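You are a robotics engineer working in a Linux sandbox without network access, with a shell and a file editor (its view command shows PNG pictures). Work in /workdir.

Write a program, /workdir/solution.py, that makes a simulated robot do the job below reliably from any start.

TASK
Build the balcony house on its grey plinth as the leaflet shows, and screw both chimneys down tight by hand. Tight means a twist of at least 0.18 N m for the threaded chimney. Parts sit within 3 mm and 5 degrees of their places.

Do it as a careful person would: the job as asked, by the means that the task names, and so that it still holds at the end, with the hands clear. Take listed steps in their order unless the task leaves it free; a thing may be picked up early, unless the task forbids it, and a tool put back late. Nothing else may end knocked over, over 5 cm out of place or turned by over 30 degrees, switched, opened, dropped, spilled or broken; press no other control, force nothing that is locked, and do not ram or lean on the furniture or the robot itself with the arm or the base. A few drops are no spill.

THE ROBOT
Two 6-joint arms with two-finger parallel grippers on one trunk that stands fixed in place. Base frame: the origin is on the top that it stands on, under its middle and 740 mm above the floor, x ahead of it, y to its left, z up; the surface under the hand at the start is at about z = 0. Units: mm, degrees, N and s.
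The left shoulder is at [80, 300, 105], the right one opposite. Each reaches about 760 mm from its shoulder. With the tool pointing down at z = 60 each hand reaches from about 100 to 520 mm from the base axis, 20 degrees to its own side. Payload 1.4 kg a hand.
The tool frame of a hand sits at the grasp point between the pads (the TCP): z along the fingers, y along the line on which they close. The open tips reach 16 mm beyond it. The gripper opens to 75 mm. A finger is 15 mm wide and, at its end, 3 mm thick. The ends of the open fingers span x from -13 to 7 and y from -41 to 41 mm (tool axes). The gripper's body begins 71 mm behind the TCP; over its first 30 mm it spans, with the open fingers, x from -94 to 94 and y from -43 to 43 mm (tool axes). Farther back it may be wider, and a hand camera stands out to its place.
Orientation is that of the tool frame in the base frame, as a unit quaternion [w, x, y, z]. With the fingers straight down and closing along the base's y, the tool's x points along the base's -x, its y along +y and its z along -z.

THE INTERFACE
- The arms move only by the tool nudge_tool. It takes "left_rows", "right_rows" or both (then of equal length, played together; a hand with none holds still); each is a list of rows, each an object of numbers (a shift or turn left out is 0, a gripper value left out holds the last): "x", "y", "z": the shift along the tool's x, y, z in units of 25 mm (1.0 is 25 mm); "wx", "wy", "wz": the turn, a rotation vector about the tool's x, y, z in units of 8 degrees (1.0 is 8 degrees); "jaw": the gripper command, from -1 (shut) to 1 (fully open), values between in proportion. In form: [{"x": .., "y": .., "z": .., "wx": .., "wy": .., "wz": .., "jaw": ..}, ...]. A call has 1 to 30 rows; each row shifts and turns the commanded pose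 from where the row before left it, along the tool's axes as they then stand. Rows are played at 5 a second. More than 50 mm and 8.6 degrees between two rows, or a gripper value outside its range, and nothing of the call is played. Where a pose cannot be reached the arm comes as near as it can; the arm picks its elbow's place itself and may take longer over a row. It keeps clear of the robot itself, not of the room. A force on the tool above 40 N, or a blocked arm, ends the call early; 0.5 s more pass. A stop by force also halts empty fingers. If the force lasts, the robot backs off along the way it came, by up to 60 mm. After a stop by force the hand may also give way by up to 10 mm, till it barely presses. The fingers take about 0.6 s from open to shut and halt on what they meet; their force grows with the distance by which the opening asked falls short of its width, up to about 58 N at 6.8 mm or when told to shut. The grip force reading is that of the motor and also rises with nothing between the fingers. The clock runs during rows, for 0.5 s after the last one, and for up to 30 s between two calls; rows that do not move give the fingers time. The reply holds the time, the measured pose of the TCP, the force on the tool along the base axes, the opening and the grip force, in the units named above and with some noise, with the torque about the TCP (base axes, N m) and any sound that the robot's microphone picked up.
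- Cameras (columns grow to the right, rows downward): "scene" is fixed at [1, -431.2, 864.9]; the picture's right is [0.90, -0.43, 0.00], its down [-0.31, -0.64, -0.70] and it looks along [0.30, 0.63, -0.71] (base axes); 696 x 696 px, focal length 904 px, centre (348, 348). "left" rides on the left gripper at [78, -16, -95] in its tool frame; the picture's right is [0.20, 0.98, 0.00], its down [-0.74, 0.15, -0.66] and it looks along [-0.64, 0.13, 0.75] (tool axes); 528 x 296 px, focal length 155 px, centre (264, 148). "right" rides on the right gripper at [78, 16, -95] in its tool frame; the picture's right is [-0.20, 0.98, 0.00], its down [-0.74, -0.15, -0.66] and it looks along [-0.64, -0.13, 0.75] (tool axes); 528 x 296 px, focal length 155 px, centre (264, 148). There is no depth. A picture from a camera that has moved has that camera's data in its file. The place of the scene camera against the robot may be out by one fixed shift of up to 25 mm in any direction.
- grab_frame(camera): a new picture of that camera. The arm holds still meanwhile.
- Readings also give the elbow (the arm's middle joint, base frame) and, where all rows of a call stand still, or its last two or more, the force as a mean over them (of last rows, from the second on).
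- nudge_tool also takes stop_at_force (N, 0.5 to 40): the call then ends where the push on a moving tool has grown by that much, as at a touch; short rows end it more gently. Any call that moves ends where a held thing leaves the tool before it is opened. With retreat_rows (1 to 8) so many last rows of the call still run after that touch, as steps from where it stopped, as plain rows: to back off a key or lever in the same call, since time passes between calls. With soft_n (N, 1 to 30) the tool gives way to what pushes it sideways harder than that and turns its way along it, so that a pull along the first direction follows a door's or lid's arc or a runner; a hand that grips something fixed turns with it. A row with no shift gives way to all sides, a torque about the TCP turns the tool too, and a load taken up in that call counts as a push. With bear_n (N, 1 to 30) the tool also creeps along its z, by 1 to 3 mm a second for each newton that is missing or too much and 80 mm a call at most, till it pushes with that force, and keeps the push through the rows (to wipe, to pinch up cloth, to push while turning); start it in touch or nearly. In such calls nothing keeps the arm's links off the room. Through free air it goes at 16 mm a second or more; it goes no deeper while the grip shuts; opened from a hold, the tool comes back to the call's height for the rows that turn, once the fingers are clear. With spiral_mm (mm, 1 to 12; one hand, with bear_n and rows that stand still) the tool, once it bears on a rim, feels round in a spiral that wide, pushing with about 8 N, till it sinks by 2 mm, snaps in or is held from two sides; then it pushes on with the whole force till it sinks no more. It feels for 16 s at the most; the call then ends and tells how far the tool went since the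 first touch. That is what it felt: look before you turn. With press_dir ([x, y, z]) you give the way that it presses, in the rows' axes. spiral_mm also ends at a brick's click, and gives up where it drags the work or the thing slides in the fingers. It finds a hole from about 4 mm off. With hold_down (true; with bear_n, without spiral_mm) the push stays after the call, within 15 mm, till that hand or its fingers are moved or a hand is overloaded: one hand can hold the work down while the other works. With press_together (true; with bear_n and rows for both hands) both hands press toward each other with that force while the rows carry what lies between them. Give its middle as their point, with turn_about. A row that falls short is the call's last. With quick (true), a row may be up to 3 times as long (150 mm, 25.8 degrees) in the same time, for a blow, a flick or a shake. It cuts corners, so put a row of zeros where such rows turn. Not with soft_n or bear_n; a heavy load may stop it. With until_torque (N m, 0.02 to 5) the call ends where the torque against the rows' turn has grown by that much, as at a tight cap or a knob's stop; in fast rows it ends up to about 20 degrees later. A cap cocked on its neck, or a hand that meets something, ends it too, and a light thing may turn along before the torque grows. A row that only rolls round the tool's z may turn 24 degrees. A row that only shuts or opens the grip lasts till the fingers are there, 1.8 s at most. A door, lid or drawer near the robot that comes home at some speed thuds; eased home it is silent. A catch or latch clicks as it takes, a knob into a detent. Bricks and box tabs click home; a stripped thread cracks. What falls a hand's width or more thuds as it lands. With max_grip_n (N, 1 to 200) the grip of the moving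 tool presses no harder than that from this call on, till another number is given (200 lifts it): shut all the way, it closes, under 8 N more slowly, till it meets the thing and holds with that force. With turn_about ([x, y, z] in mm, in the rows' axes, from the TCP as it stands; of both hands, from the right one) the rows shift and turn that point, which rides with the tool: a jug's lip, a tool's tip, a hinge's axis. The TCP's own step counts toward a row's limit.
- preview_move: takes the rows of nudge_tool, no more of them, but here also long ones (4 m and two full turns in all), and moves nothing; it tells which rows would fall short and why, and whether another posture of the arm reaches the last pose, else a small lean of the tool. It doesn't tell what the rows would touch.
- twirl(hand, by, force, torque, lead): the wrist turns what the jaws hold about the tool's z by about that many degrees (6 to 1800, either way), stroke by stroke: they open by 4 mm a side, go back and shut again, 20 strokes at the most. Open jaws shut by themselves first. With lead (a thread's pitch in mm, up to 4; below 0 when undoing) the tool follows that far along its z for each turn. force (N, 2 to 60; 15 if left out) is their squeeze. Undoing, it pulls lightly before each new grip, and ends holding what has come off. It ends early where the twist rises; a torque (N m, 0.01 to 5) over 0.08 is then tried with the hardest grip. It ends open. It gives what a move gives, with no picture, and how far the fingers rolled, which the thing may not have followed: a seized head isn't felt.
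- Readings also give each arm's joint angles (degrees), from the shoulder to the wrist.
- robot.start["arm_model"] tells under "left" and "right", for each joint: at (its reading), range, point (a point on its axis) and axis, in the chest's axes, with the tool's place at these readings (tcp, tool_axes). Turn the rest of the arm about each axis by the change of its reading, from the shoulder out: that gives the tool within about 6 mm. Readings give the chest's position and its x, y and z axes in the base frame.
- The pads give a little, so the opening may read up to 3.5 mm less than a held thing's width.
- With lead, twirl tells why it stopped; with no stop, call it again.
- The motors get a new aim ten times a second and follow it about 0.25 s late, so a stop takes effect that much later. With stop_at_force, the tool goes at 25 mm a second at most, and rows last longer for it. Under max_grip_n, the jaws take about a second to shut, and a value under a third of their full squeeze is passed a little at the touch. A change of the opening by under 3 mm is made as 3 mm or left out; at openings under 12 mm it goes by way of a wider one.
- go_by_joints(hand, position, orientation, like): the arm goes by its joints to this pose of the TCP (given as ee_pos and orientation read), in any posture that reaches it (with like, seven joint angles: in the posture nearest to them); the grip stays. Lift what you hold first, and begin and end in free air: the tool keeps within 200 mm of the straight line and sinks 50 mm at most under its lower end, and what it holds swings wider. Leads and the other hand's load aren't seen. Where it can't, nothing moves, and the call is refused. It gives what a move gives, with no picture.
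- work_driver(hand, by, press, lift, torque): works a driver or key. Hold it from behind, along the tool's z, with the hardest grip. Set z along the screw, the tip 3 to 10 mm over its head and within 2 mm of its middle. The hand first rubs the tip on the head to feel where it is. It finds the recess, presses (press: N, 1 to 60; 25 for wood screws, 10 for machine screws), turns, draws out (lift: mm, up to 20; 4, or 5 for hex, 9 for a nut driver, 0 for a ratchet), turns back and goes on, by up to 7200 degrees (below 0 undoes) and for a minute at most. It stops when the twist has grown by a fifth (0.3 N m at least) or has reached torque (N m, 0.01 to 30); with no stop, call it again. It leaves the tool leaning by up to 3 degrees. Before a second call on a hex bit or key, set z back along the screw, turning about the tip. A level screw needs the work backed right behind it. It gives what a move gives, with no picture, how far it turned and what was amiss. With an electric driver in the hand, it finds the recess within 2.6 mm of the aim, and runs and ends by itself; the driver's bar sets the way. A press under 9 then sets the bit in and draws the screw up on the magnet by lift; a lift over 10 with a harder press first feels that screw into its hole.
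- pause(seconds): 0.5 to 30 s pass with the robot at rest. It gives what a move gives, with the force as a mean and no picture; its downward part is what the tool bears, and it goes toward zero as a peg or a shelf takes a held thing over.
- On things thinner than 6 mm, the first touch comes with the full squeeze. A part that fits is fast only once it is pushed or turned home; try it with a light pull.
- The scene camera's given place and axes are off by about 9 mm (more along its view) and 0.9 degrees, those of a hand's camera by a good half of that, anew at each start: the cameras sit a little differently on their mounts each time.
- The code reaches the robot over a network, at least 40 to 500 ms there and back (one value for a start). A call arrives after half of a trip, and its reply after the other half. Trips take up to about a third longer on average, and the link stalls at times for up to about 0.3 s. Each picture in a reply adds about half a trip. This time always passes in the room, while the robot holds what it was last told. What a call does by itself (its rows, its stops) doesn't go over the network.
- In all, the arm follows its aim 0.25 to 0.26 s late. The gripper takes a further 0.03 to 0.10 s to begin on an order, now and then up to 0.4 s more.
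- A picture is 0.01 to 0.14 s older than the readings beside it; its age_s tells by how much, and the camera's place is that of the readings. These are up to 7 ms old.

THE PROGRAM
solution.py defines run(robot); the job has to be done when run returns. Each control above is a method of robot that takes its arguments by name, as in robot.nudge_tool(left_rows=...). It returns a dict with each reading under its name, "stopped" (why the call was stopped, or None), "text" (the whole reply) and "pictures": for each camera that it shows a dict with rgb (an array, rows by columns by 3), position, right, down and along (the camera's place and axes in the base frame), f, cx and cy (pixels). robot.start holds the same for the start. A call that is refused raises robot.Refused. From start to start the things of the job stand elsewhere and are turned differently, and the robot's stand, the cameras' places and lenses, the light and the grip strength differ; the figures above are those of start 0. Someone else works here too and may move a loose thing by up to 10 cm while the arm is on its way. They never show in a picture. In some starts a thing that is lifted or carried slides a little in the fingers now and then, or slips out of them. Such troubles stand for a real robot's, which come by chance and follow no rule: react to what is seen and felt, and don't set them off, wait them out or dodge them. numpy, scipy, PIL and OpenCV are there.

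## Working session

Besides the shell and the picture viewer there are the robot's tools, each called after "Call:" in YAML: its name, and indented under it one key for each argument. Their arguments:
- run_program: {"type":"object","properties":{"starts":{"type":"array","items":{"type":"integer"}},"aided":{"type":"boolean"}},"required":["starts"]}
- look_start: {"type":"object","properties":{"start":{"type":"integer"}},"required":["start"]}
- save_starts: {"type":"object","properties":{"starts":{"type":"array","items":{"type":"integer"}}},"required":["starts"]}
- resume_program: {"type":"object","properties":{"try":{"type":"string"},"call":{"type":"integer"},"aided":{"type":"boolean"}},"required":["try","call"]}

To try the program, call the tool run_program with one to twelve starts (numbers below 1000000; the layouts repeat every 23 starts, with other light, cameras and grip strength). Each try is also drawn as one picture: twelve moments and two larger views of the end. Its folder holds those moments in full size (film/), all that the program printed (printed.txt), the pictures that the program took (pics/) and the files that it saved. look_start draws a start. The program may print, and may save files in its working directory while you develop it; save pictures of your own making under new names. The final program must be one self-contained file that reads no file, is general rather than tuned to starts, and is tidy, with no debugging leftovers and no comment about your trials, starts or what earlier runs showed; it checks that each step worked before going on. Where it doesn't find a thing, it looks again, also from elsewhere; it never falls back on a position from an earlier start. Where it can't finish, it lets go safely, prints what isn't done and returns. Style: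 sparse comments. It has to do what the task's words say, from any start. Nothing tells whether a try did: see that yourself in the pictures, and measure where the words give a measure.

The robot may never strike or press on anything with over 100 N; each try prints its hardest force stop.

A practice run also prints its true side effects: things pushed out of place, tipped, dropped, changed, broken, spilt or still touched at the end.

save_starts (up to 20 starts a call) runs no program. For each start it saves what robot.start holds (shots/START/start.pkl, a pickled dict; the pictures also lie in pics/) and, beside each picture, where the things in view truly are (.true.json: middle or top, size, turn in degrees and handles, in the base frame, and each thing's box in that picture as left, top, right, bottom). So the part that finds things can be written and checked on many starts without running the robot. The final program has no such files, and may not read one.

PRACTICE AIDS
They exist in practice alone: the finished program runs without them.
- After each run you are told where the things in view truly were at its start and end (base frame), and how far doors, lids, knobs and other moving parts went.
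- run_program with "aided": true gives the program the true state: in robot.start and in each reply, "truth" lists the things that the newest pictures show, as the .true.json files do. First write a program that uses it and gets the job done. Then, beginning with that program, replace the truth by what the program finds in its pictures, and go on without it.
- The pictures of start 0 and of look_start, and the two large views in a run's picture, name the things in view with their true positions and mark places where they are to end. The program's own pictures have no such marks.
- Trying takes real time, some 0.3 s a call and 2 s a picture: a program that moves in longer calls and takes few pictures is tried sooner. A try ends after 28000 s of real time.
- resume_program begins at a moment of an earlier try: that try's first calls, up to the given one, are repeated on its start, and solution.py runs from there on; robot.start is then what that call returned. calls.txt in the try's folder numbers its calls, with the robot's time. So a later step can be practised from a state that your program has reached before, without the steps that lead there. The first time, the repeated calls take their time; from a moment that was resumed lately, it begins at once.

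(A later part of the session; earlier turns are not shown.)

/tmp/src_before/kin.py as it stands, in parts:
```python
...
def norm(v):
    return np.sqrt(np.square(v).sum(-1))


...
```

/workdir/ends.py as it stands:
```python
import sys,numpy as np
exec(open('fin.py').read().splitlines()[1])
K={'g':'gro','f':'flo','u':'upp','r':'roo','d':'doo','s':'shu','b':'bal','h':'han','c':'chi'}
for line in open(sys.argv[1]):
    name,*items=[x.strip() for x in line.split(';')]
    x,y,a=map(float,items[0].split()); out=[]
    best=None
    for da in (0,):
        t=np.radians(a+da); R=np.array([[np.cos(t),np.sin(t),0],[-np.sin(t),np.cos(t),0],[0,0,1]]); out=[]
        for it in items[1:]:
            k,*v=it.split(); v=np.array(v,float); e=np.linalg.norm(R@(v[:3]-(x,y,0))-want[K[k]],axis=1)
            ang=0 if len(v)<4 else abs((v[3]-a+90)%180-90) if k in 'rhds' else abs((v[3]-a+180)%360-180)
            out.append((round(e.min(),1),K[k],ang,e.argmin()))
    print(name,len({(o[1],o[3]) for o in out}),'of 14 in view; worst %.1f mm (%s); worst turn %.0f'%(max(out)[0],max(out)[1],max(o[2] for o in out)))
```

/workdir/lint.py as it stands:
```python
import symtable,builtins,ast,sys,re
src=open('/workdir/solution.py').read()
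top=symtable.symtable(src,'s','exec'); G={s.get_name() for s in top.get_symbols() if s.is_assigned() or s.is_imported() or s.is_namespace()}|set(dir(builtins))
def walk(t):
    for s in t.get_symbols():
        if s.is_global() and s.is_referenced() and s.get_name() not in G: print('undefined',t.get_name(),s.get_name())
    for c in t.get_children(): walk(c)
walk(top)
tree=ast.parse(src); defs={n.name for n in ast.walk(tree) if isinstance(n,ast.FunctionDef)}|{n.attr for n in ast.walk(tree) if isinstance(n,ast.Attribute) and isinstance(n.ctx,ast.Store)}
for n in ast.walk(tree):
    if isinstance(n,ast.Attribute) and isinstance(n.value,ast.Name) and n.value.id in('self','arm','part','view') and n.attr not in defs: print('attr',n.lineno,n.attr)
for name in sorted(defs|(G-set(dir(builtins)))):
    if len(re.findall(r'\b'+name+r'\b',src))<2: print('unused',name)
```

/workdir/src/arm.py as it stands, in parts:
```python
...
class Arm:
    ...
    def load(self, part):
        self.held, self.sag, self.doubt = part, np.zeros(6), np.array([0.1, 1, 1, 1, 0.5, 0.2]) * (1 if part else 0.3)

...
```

```bash
cd /workdir && cat > e049.txt <<'EOF'
241;424 239 -154;g 436 214 55 -154;f 425 234 99 -155;u 435 214 133 -154;r 435 214 187 -154;d 429 227 57 -154;s 455 241 133 -154;s 401 215 133 -154;b 360 245 118;b 458 292 118;b 425 276 118;b 392 260 118;h 409 268 135 -155;c 476 233 220;c 395 194 220
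242;387 -193 -123;g 411 -208 55 -123;f 391 -197 99 -123;u 409 -209 133 -123;r 410 -209 187 -123;d 399 -200 57 -123;s 413 -176 133 -123;s 380 -226 133 -123;b 350 -191 118;b 330 -222 118;b 369 -162 118;b 390 -132 118;h 360 -177 135 -123;c 435 -171 220;c 386 -246 220
243;394 -196 -19;g 404 -169 55 -19;f 397 -191 99 -19;u 404 -169 133 -19;r 404 -169 187 161;h 385 -226 135 161;c 446 -184 220;c 361 -154 220
244;395 209 -58;g 418 223 55 -59;f 399 211 99 -58;u 418 223 133 -59;r 420 224 187 -58;d 406 216 57 -59;s 390 241 133 -59;s 420 190 133 -59;b 377 176 118;b 358 207 118;b 339 238 118;b 396 145 118;h 368 191 135 -58;c 442 186 220;c 395 262 220
245;394 -196 -126;g 417 -211 55 -126;f 399 -200 99 -126;u 417 -212 133 -126;r 416 -212 187 -126;d 404 -203 57 -126;s 422 -178 133 -126;s 387 -228 133 -126;b 337 -222 118;b 358 -192 118;b 379 -164 118;b 400 -134 118;h 368 -179 135 -126;c 443 -176 220;c 390 -249 220
246;417 -186 -21;g 427 -160 55 -21;f 418 -180 99 -21;u 427 -161 133 -21;r 427 -161 187 158;b 355 -195 118;h 405 -216 135 158;c 385 -144 220;c 469 -176 220
247;374 96 -75;g 400 102 55 -75;f 379 98 99 -75;u 400 103 133 -76;r 402 102 187 105;s 378 128 133 -75;s 393 70 133 -76;b 357 36 118;b 329 140 118;b 339 105 118;b 348 71 118;h 344 88 135 105;c 412 60 220;c 389 147 220
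248;356 85 -74;g 382 92 55 -74;f 360 87 99 -74;u 382 93 133 -74;r 382 93 187 -74;d 367 89 57 -74;s 359 117 133 -74;s 376 60 133 -74;b 310 128 118;b 329 60 118;b 319 94 118;b 338 25 118;h 324 77 135 -75;c 370 136 220;c 395 49 220
249;410 -190 -130;g 432 -208 55 -129;f 413 -194 99 -130;u 431 -207 133 -130;r 431 -207 187 50;d 420 -198 57 -129;s 439 -175 133 -130;s 399 -220 133 -130;b 350 -211 118;b 419 -128 118;b 373 -184 118;b 396 -156 118;h 385 -170 135 -130;c 460 -174 220;c 403 -243 220
250;419 213 -56;g 443 228 55 -56;f 423 217 99 -57;u 442 229 133 -56;r 443 228 187 -56;d 430 220 57 -56;s 413 245 133 -56;s 445 196 133 -56;b 363 241 118;b 382 211 118;b 402 182 118;b 421 151 118;h 392 196 135 -57;c 417 266 220;c 467 192 220
251;397 203 -163;g 404 177 55 -163;f 398 197 99 -164;u 405 177 133 -164;r 405 177 187 17;d 400 192 57 -163;s 429 200 133 -164;s 371 182 133 -164;b 405 238 118;b 440 248 118;b 336 218 118;b 371 228 118;h 388 234 135 -163;c 448 189 220;c 362 163 220
252;421 131 -59;g 444 145 55 -59;f 425 135 99 -59;u 444 146 133 -59;r 444 147 187 121;d 431 138 57 -60;s 416 165 133 -59;s 447 114 133 -59;b 421 70 118;b 365 162 118;b 383 130 118;b 402 100 118;h 393 115 135 -59;c 468 107 220;c 422 184 220
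EOF
python ends.py e049.txt; echo ---; python margin.py; echo ---; python lfmove.py 049; echo ---; python front.py 049; cmp solution.py old/solution_049.py && echo same
```

```text
241 14 of 14 in view; worst 1.9 mm (bal); worst turn 1
242 14 of 14 in view; worst 1.9 mm (bal); worst turn 0
243 7 of 14 in view; worst 1.4 mm (upp); worst turn 0
244 14 of 14 in view; worst 1.5 mm (shu); worst turn 1
245 14 of 14 in view; worst 1.8 mm (han); worst turn 0
246 8 of 14 in view; worst 1.6 mm (bal); worst turn 1
247 13 of 14 in view; worst 1.6 mm (roo); worst turn 1
248 14 of 14 in view; worst 2.3 mm (bal); worst turn 1
249 14 of 14 in view; worst 1.6 mm (shu); worst turn 1
250 14 of 14 in view; worst 2.0 mm (bal); worst turn 1
251 14 of 14 in view; worst 1.6 mm (bal); worst turn 1
252 14 of 14 in view; worst 2.3 mm (shu); worst turn 1
---
144
gro 144 [0.16 0.03 0.3 ] [0.64 0.65 0.  ] [0.84 1.38 1.76 1.87]
flo 146 [ 0.03 -0.1   0.4 ] [0.74 0.62 0.  ] [0.89 1.36 1.78 1.84]
upp 146 [ 0.03 -0.14  0.5 ] [0.64 0.63 0.  ] [0.87 1.3  1.49 1.63]
roo 146 [ 0.04 -0.14  0.5 ] [0.73 0.77 0.  ] [1.03 1.5  1.96 2.22]
doo 124 [0.13 0.11 0.5 ] [0.82 0.75 0.  ] [0.95 1.72 2.33 2.75]
shu 262 [ 0.01 -0.22  0.  ] [0.9  0.81 0.  ] [1.1  1.76 2.15 2.25]
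bal 539 [-0.07 -0.01  0.5 ] [0.93 0.8  0.  ] [1.11 1.74 2.33 2.61]
han 146 [-0.02 -0.11  0.  ] [0.95 0.8  0.  ] [1.05 1.89 2.69 3.19]
chi 292 [0.01 0.01 0.  ] [0.23 0.22 0.  ] [0.28 0.46 0.6  0.64]
3.19 048_232 [-3.1  -0.73] [-1.93  0.13] [-1.13 -0.  ] 4 -67.0
2.69 038_start142 [-2.68  0.27] [-1.36 -0.35] [-1.13 -0.06] 4 -124.0
2.69 048_240 [-1.64  2.13] [-0.83  0.92] [-0.39  0.45] 4 -65.0
2.60 048_233 [ 1.63 -2.03] [ 1.51 -1.58] [ 1.08 -0.89] 1 -11.0
2.29 042_start179 [-2.22 -0.57] [-1.27 -0.1 ] [-1.13 -0.44] 4 -71.0
2.16 048_237 [ 0.26 -2.14] [-0.54 -1.15] [-0.04 -0.59] 1 -14.0
2.13 045_217 [ 2.02 -0.68] [ 1.36 -0.93] [ 0.97 -1.52] 4 -66.0
2.04 022_70 [ 1.59 -1.28] [ 1.18 -0.33] [ 0.72 -0.19] 4 -128.0
2.02 022_65 [ 1.02 -1.74] [ 0.78 -0.98] [ 0.01 -0.42] 4 -126.0
1.98 037_154 [ 0.87 -1.78] [ 0.66 -1.24] [ 0.68 -0.68] 2 -17.0
1.94 037_149 [ 1.76 -0.81] [1.07 0.26] [0.12 0.6 ] 4 -44.0
1.93 038_start127 [1.67 0.97] [0.96 0.22] [ 1.28 -0.18] 4 -122.0
han-flo [-0.05 -0.01] [0.67 0.64] [ 0  0  1  9 26 37 36 24 10  1  0  0]
---
049 241:0.1(313) 242:0.1(58)/0.1(68) 243:0.1(278)/999.0(0) 244:0.1(512) 245:0.2(301)/0.1(99) 246:0.1(238)/0.1(102) 247:0.1(393) 248:0.2(213) 249:0.1(100)/0.1(67) 250:0.2(245) 251:0.2(354) 252:0.2(54)/0.1(42)
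---
same
```

```bash
cd /workdir && cat ends.py; echo ------; cat margin.py; echo ------; cat front.py; echo -----; cat lfmove.py; ls; wc solution.py
```

```text
import sys,numpy as np
exec(open('fin.py').read().splitlines()[1])
K={'g':'gro','f':'flo','u':'upp','r':'roo','d':'doo','s':'shu','b':'bal','h':'han','c':'chi'}
for line in open(sys.argv[1]):
    name,*items=[x.strip() for x in line.split(';')]
    x,y,a=map(float,items[0].split()); out=[]
    best=None
    for da in (0,):
        t=np.radians(a+da); R=np.array([[np.cos(t),np.sin(t),0],[-np.sin(t),np.cos(t),0],[0,0,1]]); out=[]
        for it in items[1:]:
            k,*v=it.split(); v=np.array(v,float); e=np.linalg.norm(R@(v[:3]-(x,y,0))-want[K[k]],axis=1)
            ang=0 if len(v)<4 else abs((v[3]-a+90)%180-90) if k in 'rhds' else abs((v[3]-a+180)%360-180)
            out.append((round(e.min(),1),K[k],ang,e.argmin()))
    print(name,len({(o[1],o[3]) for o in out}),'of 14 in view; worst %.1f mm (%s); worst turn %.0f'%(max(out)[0],max(out)[1],max(o[2] for o in out)))
------
import sys,glob,pickle,numpy as np,collections
np.set_printoptions(precision=2,suppress=True,linewidth=200)
exec(open('fin.py').read().splitlines()[1])
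K={'g':'gro','f':'flo','u':'upp','r':'roo','d':'doo','s':'shu','b':'bal','h':'han','c':'chi'}
runs=[]
for f in sorted(glob.glob('e0*.txt')):
    for line in open(f):
        name,*items=[x.strip() for x in line.split(';')]
        runs.append((f[1:4]+'_'+name,np.array(items[0].split(),float),[(K[i.split()[0]],np.array(i.split()[1:],float)) for i in items[1:]]))
for f in sorted(sum([glob.glob(f'runs/{r}_*/truth.pkl') for r in '023 035 036 038 042 044 047'.split()+sys.argv[1:]],[])):
    T=pickle.load(open(f,'rb'))[-1][1]; T=list({(t[0],tuple(t[1])):t for t in T}.values()); p=[t for t in T if t[0]=='plinth']
    if p: runs.append((f[5:-10],np.r_[p[0][1][:2],p[0][2]],[(t[0][:3],np.r_[t[1],t[2]]) for t in T if t[0]!='plinth']))
rng=np.random.default_rng(0); A=collections.defaultdict(list); rows=[]
for name,pl,items in runs:
    ch=[v for k,v in items if k=='chi' and v[2]==220]
    if len(ch)<2: continue
    N=40000; p=pl[:2]+rng.uniform(-.5,.5,(N,2)); a=np.radians(pl[2]+rng.uniform(-.5,.5,N)); ex=np.c_[np.cos(a),np.sin(a)]; ey=np.c_[-np.sin(a),np.cos(a)]
    ok=np.ones(N,bool)
    for c in ch: x=45*np.sign((c[:2]-pl[:2])@ex[0]); ok&=(abs(p+x*ex+28*ey-c[:2])<.56).all(1)
    if not ok.any(): print('none',name); continue
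    p,ex,ey,a=p[ok].mean(0),ex[ok].mean(0),ey[ok].mean(0),np.degrees(a[ok].mean()); E=collections.defaultdict(list)
    for k,v in items:
        e=np.r_[(v[:2]-p)@ex,(v[:2]-p)@ey,v[2]]-want[k]; e=e[np.linalg.norm(e,axis=1).argmin()]
        if abs(e).max()<9: A[k].append(e); E[k].append(e[:2])
    if E['han'] and E['flo'] and E['bal']: rows.append((np.linalg.norm(E['han'][0]),name,E['han'][0],np.mean(E['bal'],0),E['flo'][0],len(E['bal']),pl[2]))
print(len(rows))
for k,v in A.items(): v=np.array(v); d=np.linalg.norm(v[:,:2],axis=1); print(k,len(v),v.mean(0),v.std(0),np.percentile(d,[50,90,99,100]))
for r in sorted(rows,key=lambda r:-r[0])[:12]: print('%.2f'%r[0],*r[1:])
H=np.array([r[2] for r in rows]);F=np.array([r[4] for r in rows]); print('han-flo',(H-F).mean(0),(H-F).std(0),np.histogram((H-F)[:,1],np.arange(-3,3.1,.5))[0])
------
import sys,glob,json,cv2,numpy as np
run=sys.argv[1]; tiles=[]
for line in open(f'e{run}.txt'):
    name,pl=line.split(';')[:2]
    if sys.argv[2:] and name not in sys.argv[2:]: continue
    x,y,a=map(float,pl.split()); t=np.radians(a); front=np.array([np.sin(t),-np.cos(t),0]); c=np.array([x,y,115.])+10*front
    fs=sorted(glob.glob(f'runs/{run}_start{name}/pics/*.json'),key=lambda s:int(s.split('/')[-1].split('_')[0])); best=[]
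    N=int(fs[-1].split('/')[-1].split('_')[0])
    for f in fs:
        n=int(f.split('/')[-1].split('_')[0])
        if n<N-330: continue
        j=json.load(open(f)); d=c-j['position']; z=d@j['along']
        if z<50: continue
        u,v=j['cx']+j['f']*(d@j['right'])/z,j['cy']+j['f']*(d@j['down'])/z
        if not(20<u<2*j['cx']-20 and 20<v<2*j['cy']-20): continue
        best.append((-(d@front)/np.linalg.norm(d)*(0.2 if 'scene' in f else 1)+n/3000,f,u,v,j['f']/z,n,N))
    _,f,u,v,s,n,N=max(best); im=cv2.imread(f[:-4]+'png'); r=125*s
    M=np.array([[200/r,0,200-200/r*u],[0,200/r,200-200/r*v]]); T=cv2.warpAffine(im,M,(400,400),flags=cv2.INTER_CUBIC)
    cv2.putText(T,f'{name}: {n}/{N}',(5,20),0,0.6,(0,255,0),2); tiles.append(T)
while len(tiles)%4: tiles.append(0*tiles[0])
cv2.imwrite('v/front.jpg',np.vstack([np.hstack(tiles[k:k+4]) for k in range(0,len(tiles),4)]))
-----
# how far the house leaflet's print moved between first and last scene picture (px; 1 px ~ 1.2 mm)
import sys,glob,json,cv2,numpy as np
Y={0:160,1:-197,2:110,3:-205,4:-210,5:243,6:210,7:-237,8:152,9:207,10:90,11:202,12:-197,13:-197,14:162,15:-203,16:-191,17:121,18:108,19:-208,20:212,21:148,22:104}
sift=cv2.SIFT_create()
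for pre in sys.argv[1:]:
    out=[]
    for d in sorted(glob.glob(f'runs/{pre}_*')):
        fs=sorted(glob.glob(f'{d}/pics/*_scene.png'),key=lambda s:int(s.split('/')[-1].split('_')[0]))
        if len(fs)<5: continue
        s=int(d.split('start')[1]); j=json.load(open(fs[2][:-3]+'json')); y=Y[s%23]; res=[]
        A,B=(cv2.imread(f,0) for f in (fs[2],fs[-1])); kb,db=sift.detectAndCompute(B,None)
        for x0,y0 in((640,y),(590,y-685)):
            P=np.array([(x0-96,y0-200,10),(x0-96,y0+200,10),(x0+38,y0+200,255),(x0+38,y0-200,255)])-j['position']
            uv=np.c_[P@j['right'],P@j['down']]/(P@j['along'])[:,None]*j['f']+(j['cx'],j['cy'])
            m=cv2.fillConvexPoly(0*A,np.int32(uv),255); ka,da=sift.detectAndCompute(A,m)
            if len(ka)<8: continue
            g=[a for a,b in cv2.BFMatcher().knnMatch(da,db,2) if a.distance<0.7*b.distance]
            D=np.array([np.hypot(*np.subtract(ka[a.queryIdx].pt,kb[a.trainIdx].pt)) for a in g]+[999])
            res.append('%.1f(%d)'%(np.percentile(D,70),len(g)))
        out.append(f'{s}:'+'/'.join(res))
    print(pre,' '.join(out))
__pycache__
an2.py
an5.py
an8.py
bias.py
build.py
cfg.json
col.npz
data6.py
dev.py
drift.py
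drift2.py
dry.py
dry2.py
dry3.py
e022.txt
e037.txt
e041.txt
e045.txt
e048.txt
e049.txt
e1.py
e2.py
e3.py
e4.py
e5.py
e6.py
e7.py
ed.py
ends.py
exp1.py
fallen.py
feel2.py
feel3.py
feelstats.py
fin.py
fin2.py
fr.pkl
front.py
giveup.py
grasp_stats.py
holdstats.py
lastpics.py
lay.py
leadplot.py
lf.py
lfmove.py
lfwhen.py
lg.sh
lint.py
load.py
margin.py
mv.py
nearfoot.py
off.py
old
par.json
pick.py
pics
probe4.py
probe5.py
probe6.py
probe7.py
probe8.py
probe_state.py
probelib.py
r221.py
rail.py
relay.py
replay.py
resume.txt
runs
sc.py
seq.py
shots
slips.py
solution.py
src
start0
swivel.py
t1.py
t10.py
t11.py
t12.py
t13.py
t14.py
t15.py
t16.py
t17.py
t2.py
t3.py
t4.py
t5.py
t6.py
t7.py
t8.py
t9.py
t9b.py
t_D.py
t_depth.py
t_duel.py
t_exist.py
t_find.py
t_flip.py
t_flip2.py
t_flip3.py
t_loc.py
t_misread.py
t_over.py
t_rail.py
t_ratio.py
t_rest.py
t_rest2.py
t_search.py
t_site.py
tl.py
v
vw.py
  2597  16606 131525 solution.py
```

View /workdir/v/front.jpg

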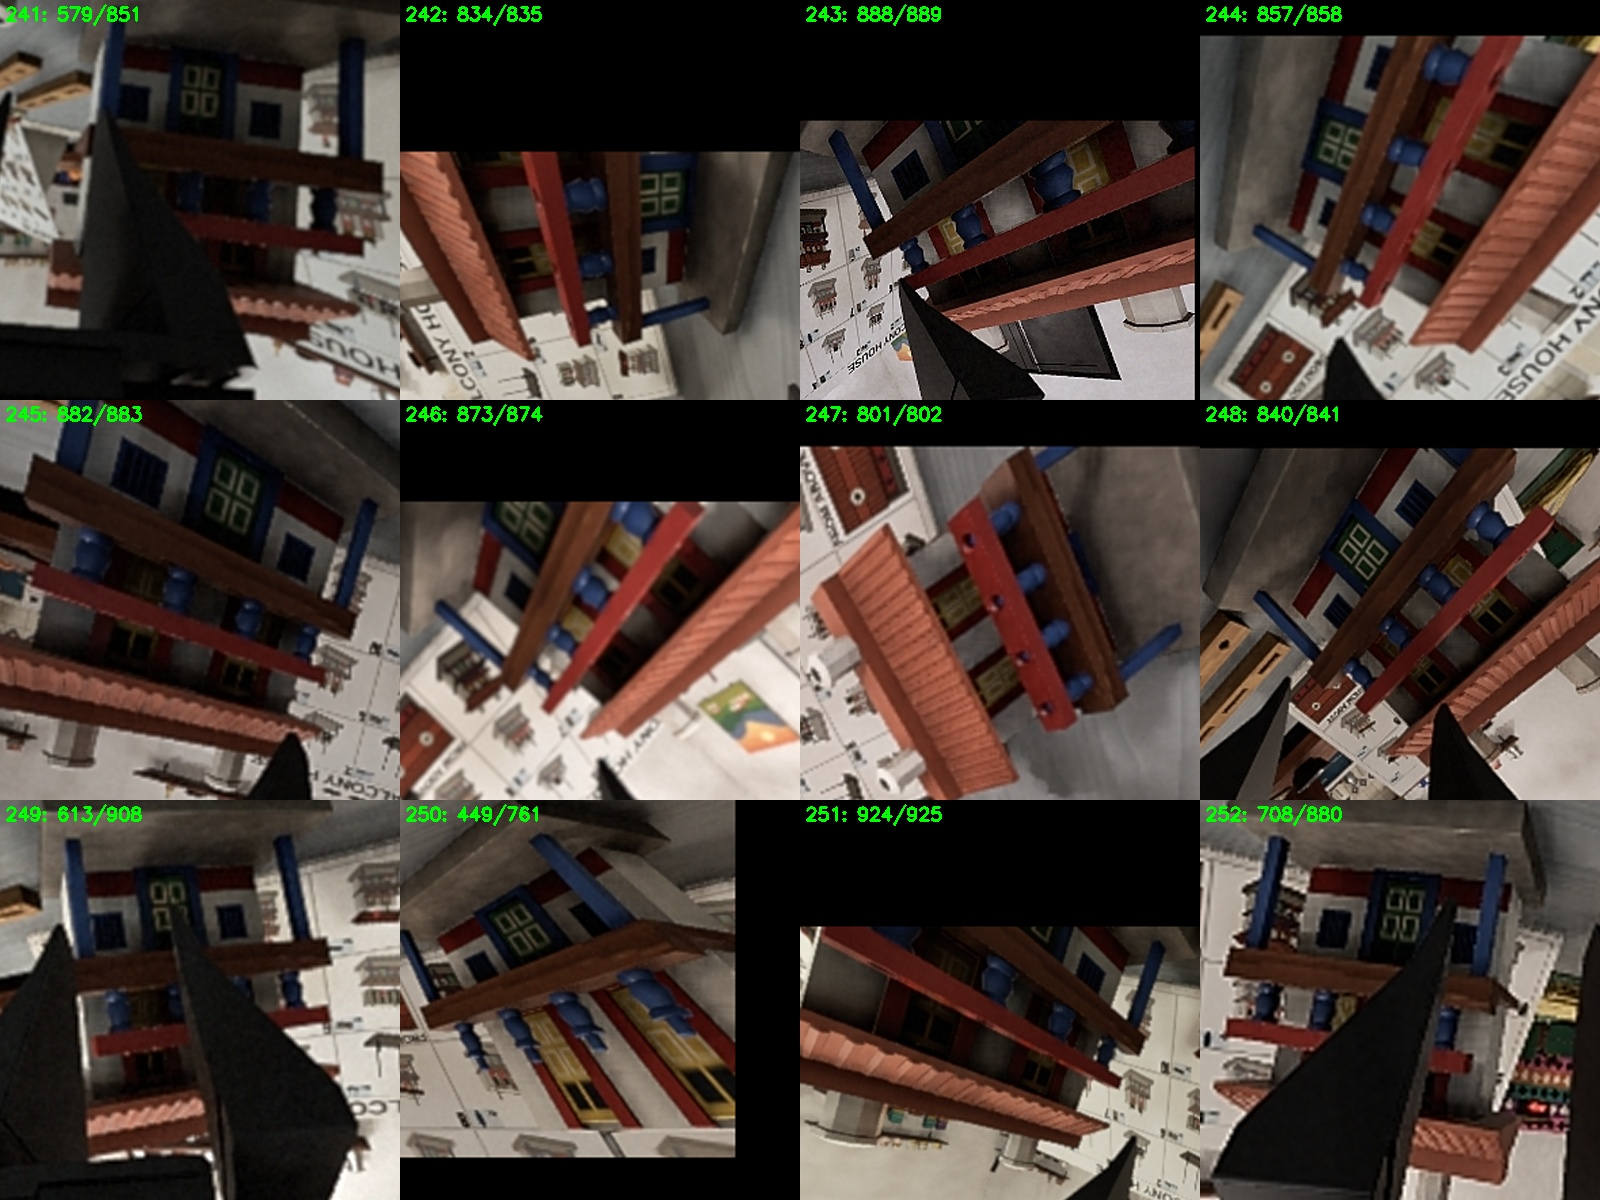

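```bash
cd /workdir && for s in $(seq 241 252); do echo "== $s"; cat runs/049_start$s/printed.txt | tail -25; done; python lint.py; grep -n "truth\|open(\|pickle\|imwrite\|np.load\|np.save" solution.py; grep -n "#" solution.py | head -80
```

```text
== 241
Setback: a part has been moved
The house is built and both chimneys are tight.
== 242
The house is built and both chimneys are tight.
== 243
The house is built and both chimneys are tight.
== 244
The house is built and both chimneys are tight.
== 245
Setback: the ground storey slipped out of the fingers
Setback: the upper storey slipped out of the fingers
The house is built and both chimneys are tight.
== 246
The house is built and both chimneys are tight.
== 247
The house is built and both chimneys are tight.
== 248
The house is built and both chimneys are tight.
== 249
The house is built and both chimneys are tight.
== 250
The house is built and both chimneys are tight.
== 251
The house is built and both chimneys are tight.
== 252
Setback: a part has been moved
The house is built and both chimneys are tight.
14:# ---------------------------------------------------------------- poses and arm kinematics
161:# ---------------------------------------------------------------- solids
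286:# ---------------------------------------------------------------- the kit and the robot's body
337:# Sections of a finger from its tip back: z, least x, inner and outer y.
341:# Capsules round the arm: frame, two ends, radius.
368:# ---------------------------------------------------------------- pictures and model fitting
371:# Log colours against the table's: lightness and its spread, hue, saturation, its change with
372:# lightness, its spread, and the spread across the hue.
673:# ---------------------------------------------------------------- finding things
849:    if part.name == "handrail":  # alike on both sides, and nearly so one hole along
905:# ---------------------------------------------------------------- finding a fallen part, however it lies
1016:# ---------------------------------------------------------------- the arms
1018:# True less read: joint zeros, sag per N m, the camera's mount, the foot's place, joint 1's play.
1175:# ---------------------------------------------------------------- clearance, grasps and routes
1187:# Ways to take a grasp: its tilt out of true, and the play of the open fingers.
1190:# So far from an arm's foot and so skew to it, the house can be reached from its end and its front.
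1208:# Where the pads may meet on a part: point, closing axis, width, cost. Between two frames a finger would wedge.
1221:# More of them, for a part that has fallen over or is hard to get at.
1237:# Let go in the first attitude, a part drops into the second.
1240:# The leaflet's order. A part has its seat on a host, meets its guide at entry above the seat,
1241:# and is let go at release above it.
1747:# ---------------------------------------------------------------- looking and calibrating
2067:# ---------------------------------------------------------------- handling parts
2258:# ---------------------------------------------------------------- the job
2261:# A held chimney looks so much nearer to the hand's camera than it is.
2263:# On its thread a chimney stops less than this short of the aim; on the rod's tip it stops higher.
2266:# The balusters can lean so far in their holes, and take the handrail along.
```

```bash
cd /workdir && cat > front3.py <<'EOF'
import sys,glob,json,cv2,numpy as np
exec(open('fin.py').read().splitlines()[1])
run='049'; rows=[]
for line in open(f'e{run}.txt'):
    name,pl=line.split(';')[:2]
    if name not in sys.argv[1:]: continue
    x,y,a=map(float,pl.split()); t=np.radians(a); front=np.array([np.sin(t),-np.cos(t),0]); c=np.array([x,y,105.])+10*front
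    ex=np.array([np.cos(t),np.sin(t),0])
    fs=sorted(glob.glob(f'runs/{run}_start{name}/pics/*.json'),key=lambda s:int(s.split('/')[-1].split('_')[0])); best=[]
    N=int(fs[-1].split('/')[-1].split('_')[0])
    for f in fs:
        n=int(f.split('/')[-1].split('_')[0])
        if n<N*0.5 or 'scene' in f: continue
        j=json.load(open(f)); ok=0
        for p in (c+60*ex,c-60*ex,c+[0,0,40],c-[0,0,50],c):
            d=p-j['position']; z=d@j['along']
            if z<50: break
            u,v=j['cx']+j['f']*(d@j['right'])/z,j['cy']+j['f']*(d@j['down'])/z
            if not(3<u<2*j['cx']-3 and 3<v<2*j['cy']-3): break
            ok+=1
        if ok<5: continue
        fr=-(d@front)/np.linalg.norm(d)
        if fr>0.35: best.append((n,f,u,v,j['f']/z,fr))
    tiles=[]
    print(name,[(b[0],round(b[5],2)) for b in best])
    for k in np.unique(np.linspace(0,len(best)-1,8).round().astype(int)):
        n,f,u,v,s,fr=best[k]; im=cv2.imread(f[:-4]+'png'); r=115*s
        M=np.array([[200/r,0,200-200/r*u],[0,200/r,200-200/r*v]]); T=cv2.warpAffine(im,M,(400,400),flags=cv2.INTER_CUBIC)
        T=np.uint8(255*(T/255.)**0.65)
        cv2.putText(T,f'{name}: {n}/{N}',(5,20),0,0.6,(0,255,0),2); tiles.append(T)
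    while len(tiles)<8: tiles.append(0*tiles[0])
    cv2.imwrite(f'v/front_{name}.jpg',np.vstack([np.hstack(tiles[k:k+4]) for k in (0,4)]))
EOF
python front3.py 243 246 247
```

```text
243 []Traceback (most recent call last):
  File "/workdir/front3.py", line 27, in <module>
    n,f,u,v,s,fr=best[k]; im=cv2.imread(f[:-4]+'png'); r=115*s
                 ~~~~^^^
IndexError: list index out of range
```

```bash
cd /workdir && sed -i 's/for p in (c+60\*ex,c-60\*ex,c+\[0,0,40\],c-\[0,0,50\],c):/for p in (c,):/; s/if ok<5/if ok<1/; s/fr>0.35/fr>0.25/; s/len(best)-1,8)/len(best)-1,12)/; s/len(tiles)<8/len(tiles)<12/; s/for k in (0,4)/for k in (0,4,8)/' front3.py && python front3.py 243 246 247; ls runs/049_start243
```

```text
243 [(888, np.float64(1.0))]
246 [(454, np.float64(0.31)), (457, np.float64(0.33)), (470, np.float64(0.31)), (486, np.float64(0.34)), (489, np.float64(0.38)), (501, np.float64(0.35)), (504, np.float64(0.27)), (506, np.float64(0.29)), (511, np.float64(0.28)), (873, np.float64(0.84))]
247 [(401, np.float64(0.45)), (402, np.float64(0.45)), (405, np.float64(0.48)), (417, np.float64(0.46)), (430, np.float64(0.7)), (435, np.float64(0.73)), (447, np.float64(0.69)), (800, np.float64(0.69)), (801, np.float64(0.69))]
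calls.txt
film
film.png
pics
printed.txt
solution.py
```

```bash
cd /workdir && ls runs/049_start243/film; python - <<'EOF'
import glob,cv2,numpy as np
rows=[]
for s,ns in ((243,(888,)),(246,(873,)),(247,(430,801))):
    for n in ns:
        for f in glob.glob(f'runs/049_start{s}/pics/{n}_*.png'):
            if 'scene' in f: continue
            im=cv2.imread(f); im=cv2.resize(im,None,fx=1.8,fy=1.8,interpolation=cv2.INTER_CUBIC); im=np.uint8(255*(im/255.)**0.6)
            cv2.putText(im,f'{s} {f.split("/")[-1]}',(5,20),0,0.6,(0,255,0),2); rows.append(im)
print(len(rows))
if len(rows)%2: rows.append(0*rows[0])
cv2.imwrite('v/chk.jpg',np.vstack([np.hstack(rows[k:k+2]) for k in range(0,len(rows),2)]))
EOF
```

```text
00_0s.png
01_163s.png
02_393s.png
03_476s.png
04_548s.png
05_614s.png
06_664s.png
07_860s.png
08_896s.png
09_953s.png
10_1078s.png
11_1099s.png
4
```

View /workdir/v/chk.jpg

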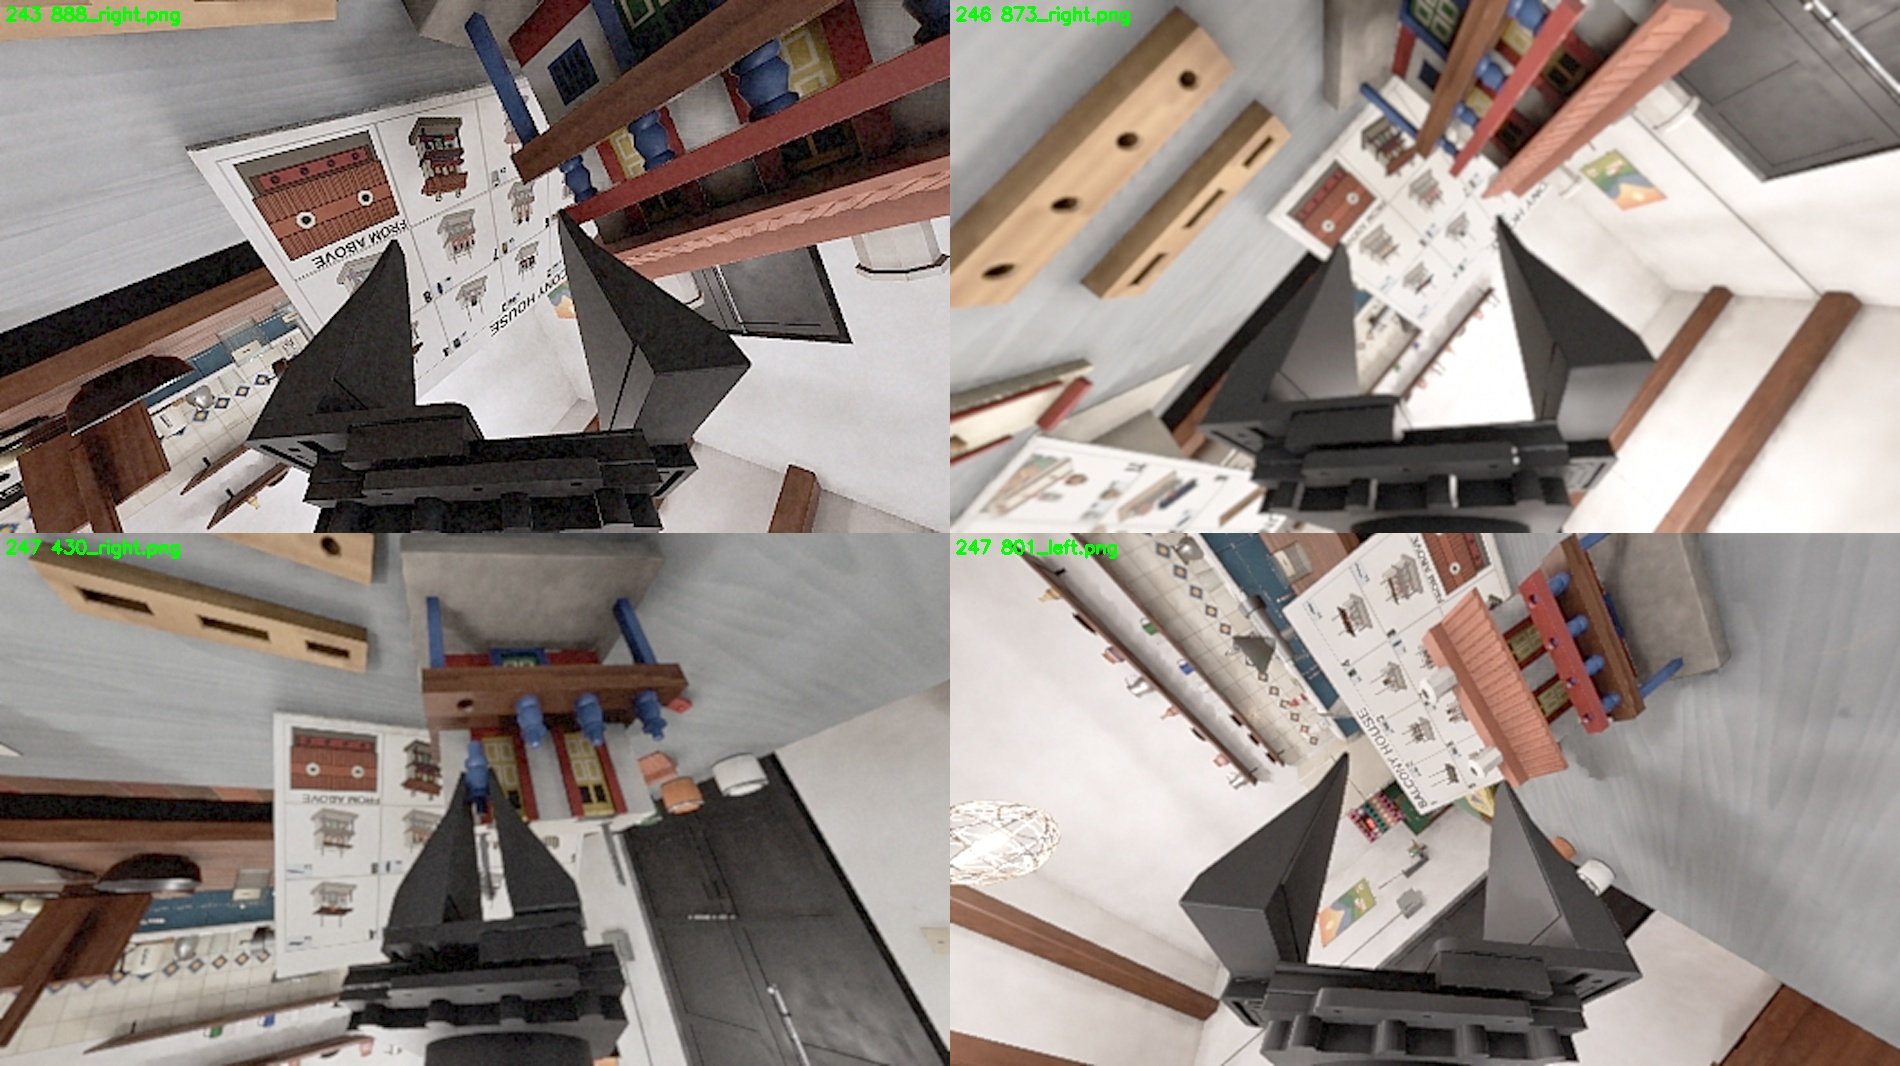

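View /workdir/runs/049_start243/film.png

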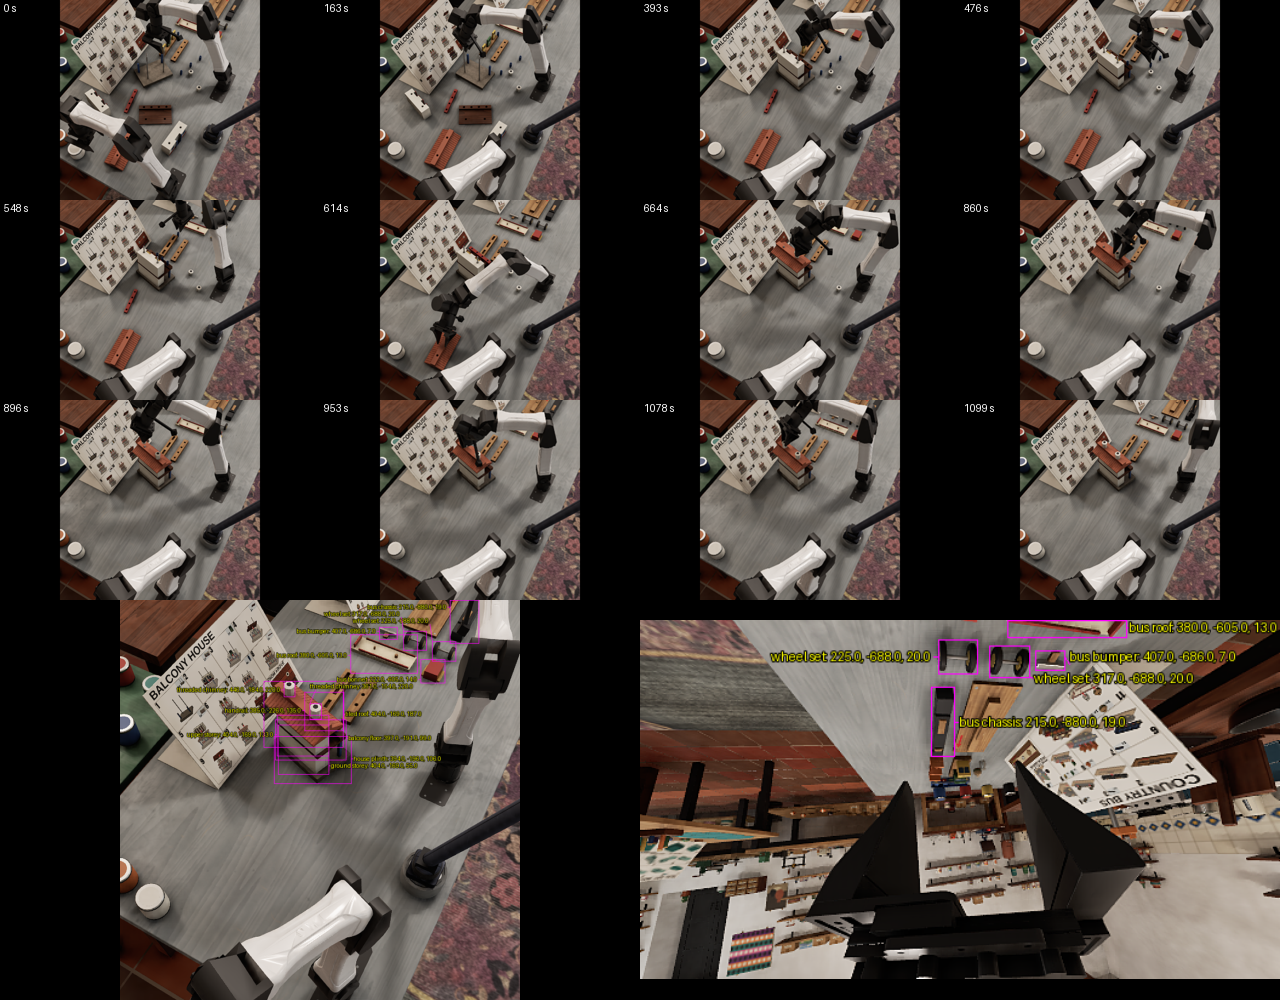

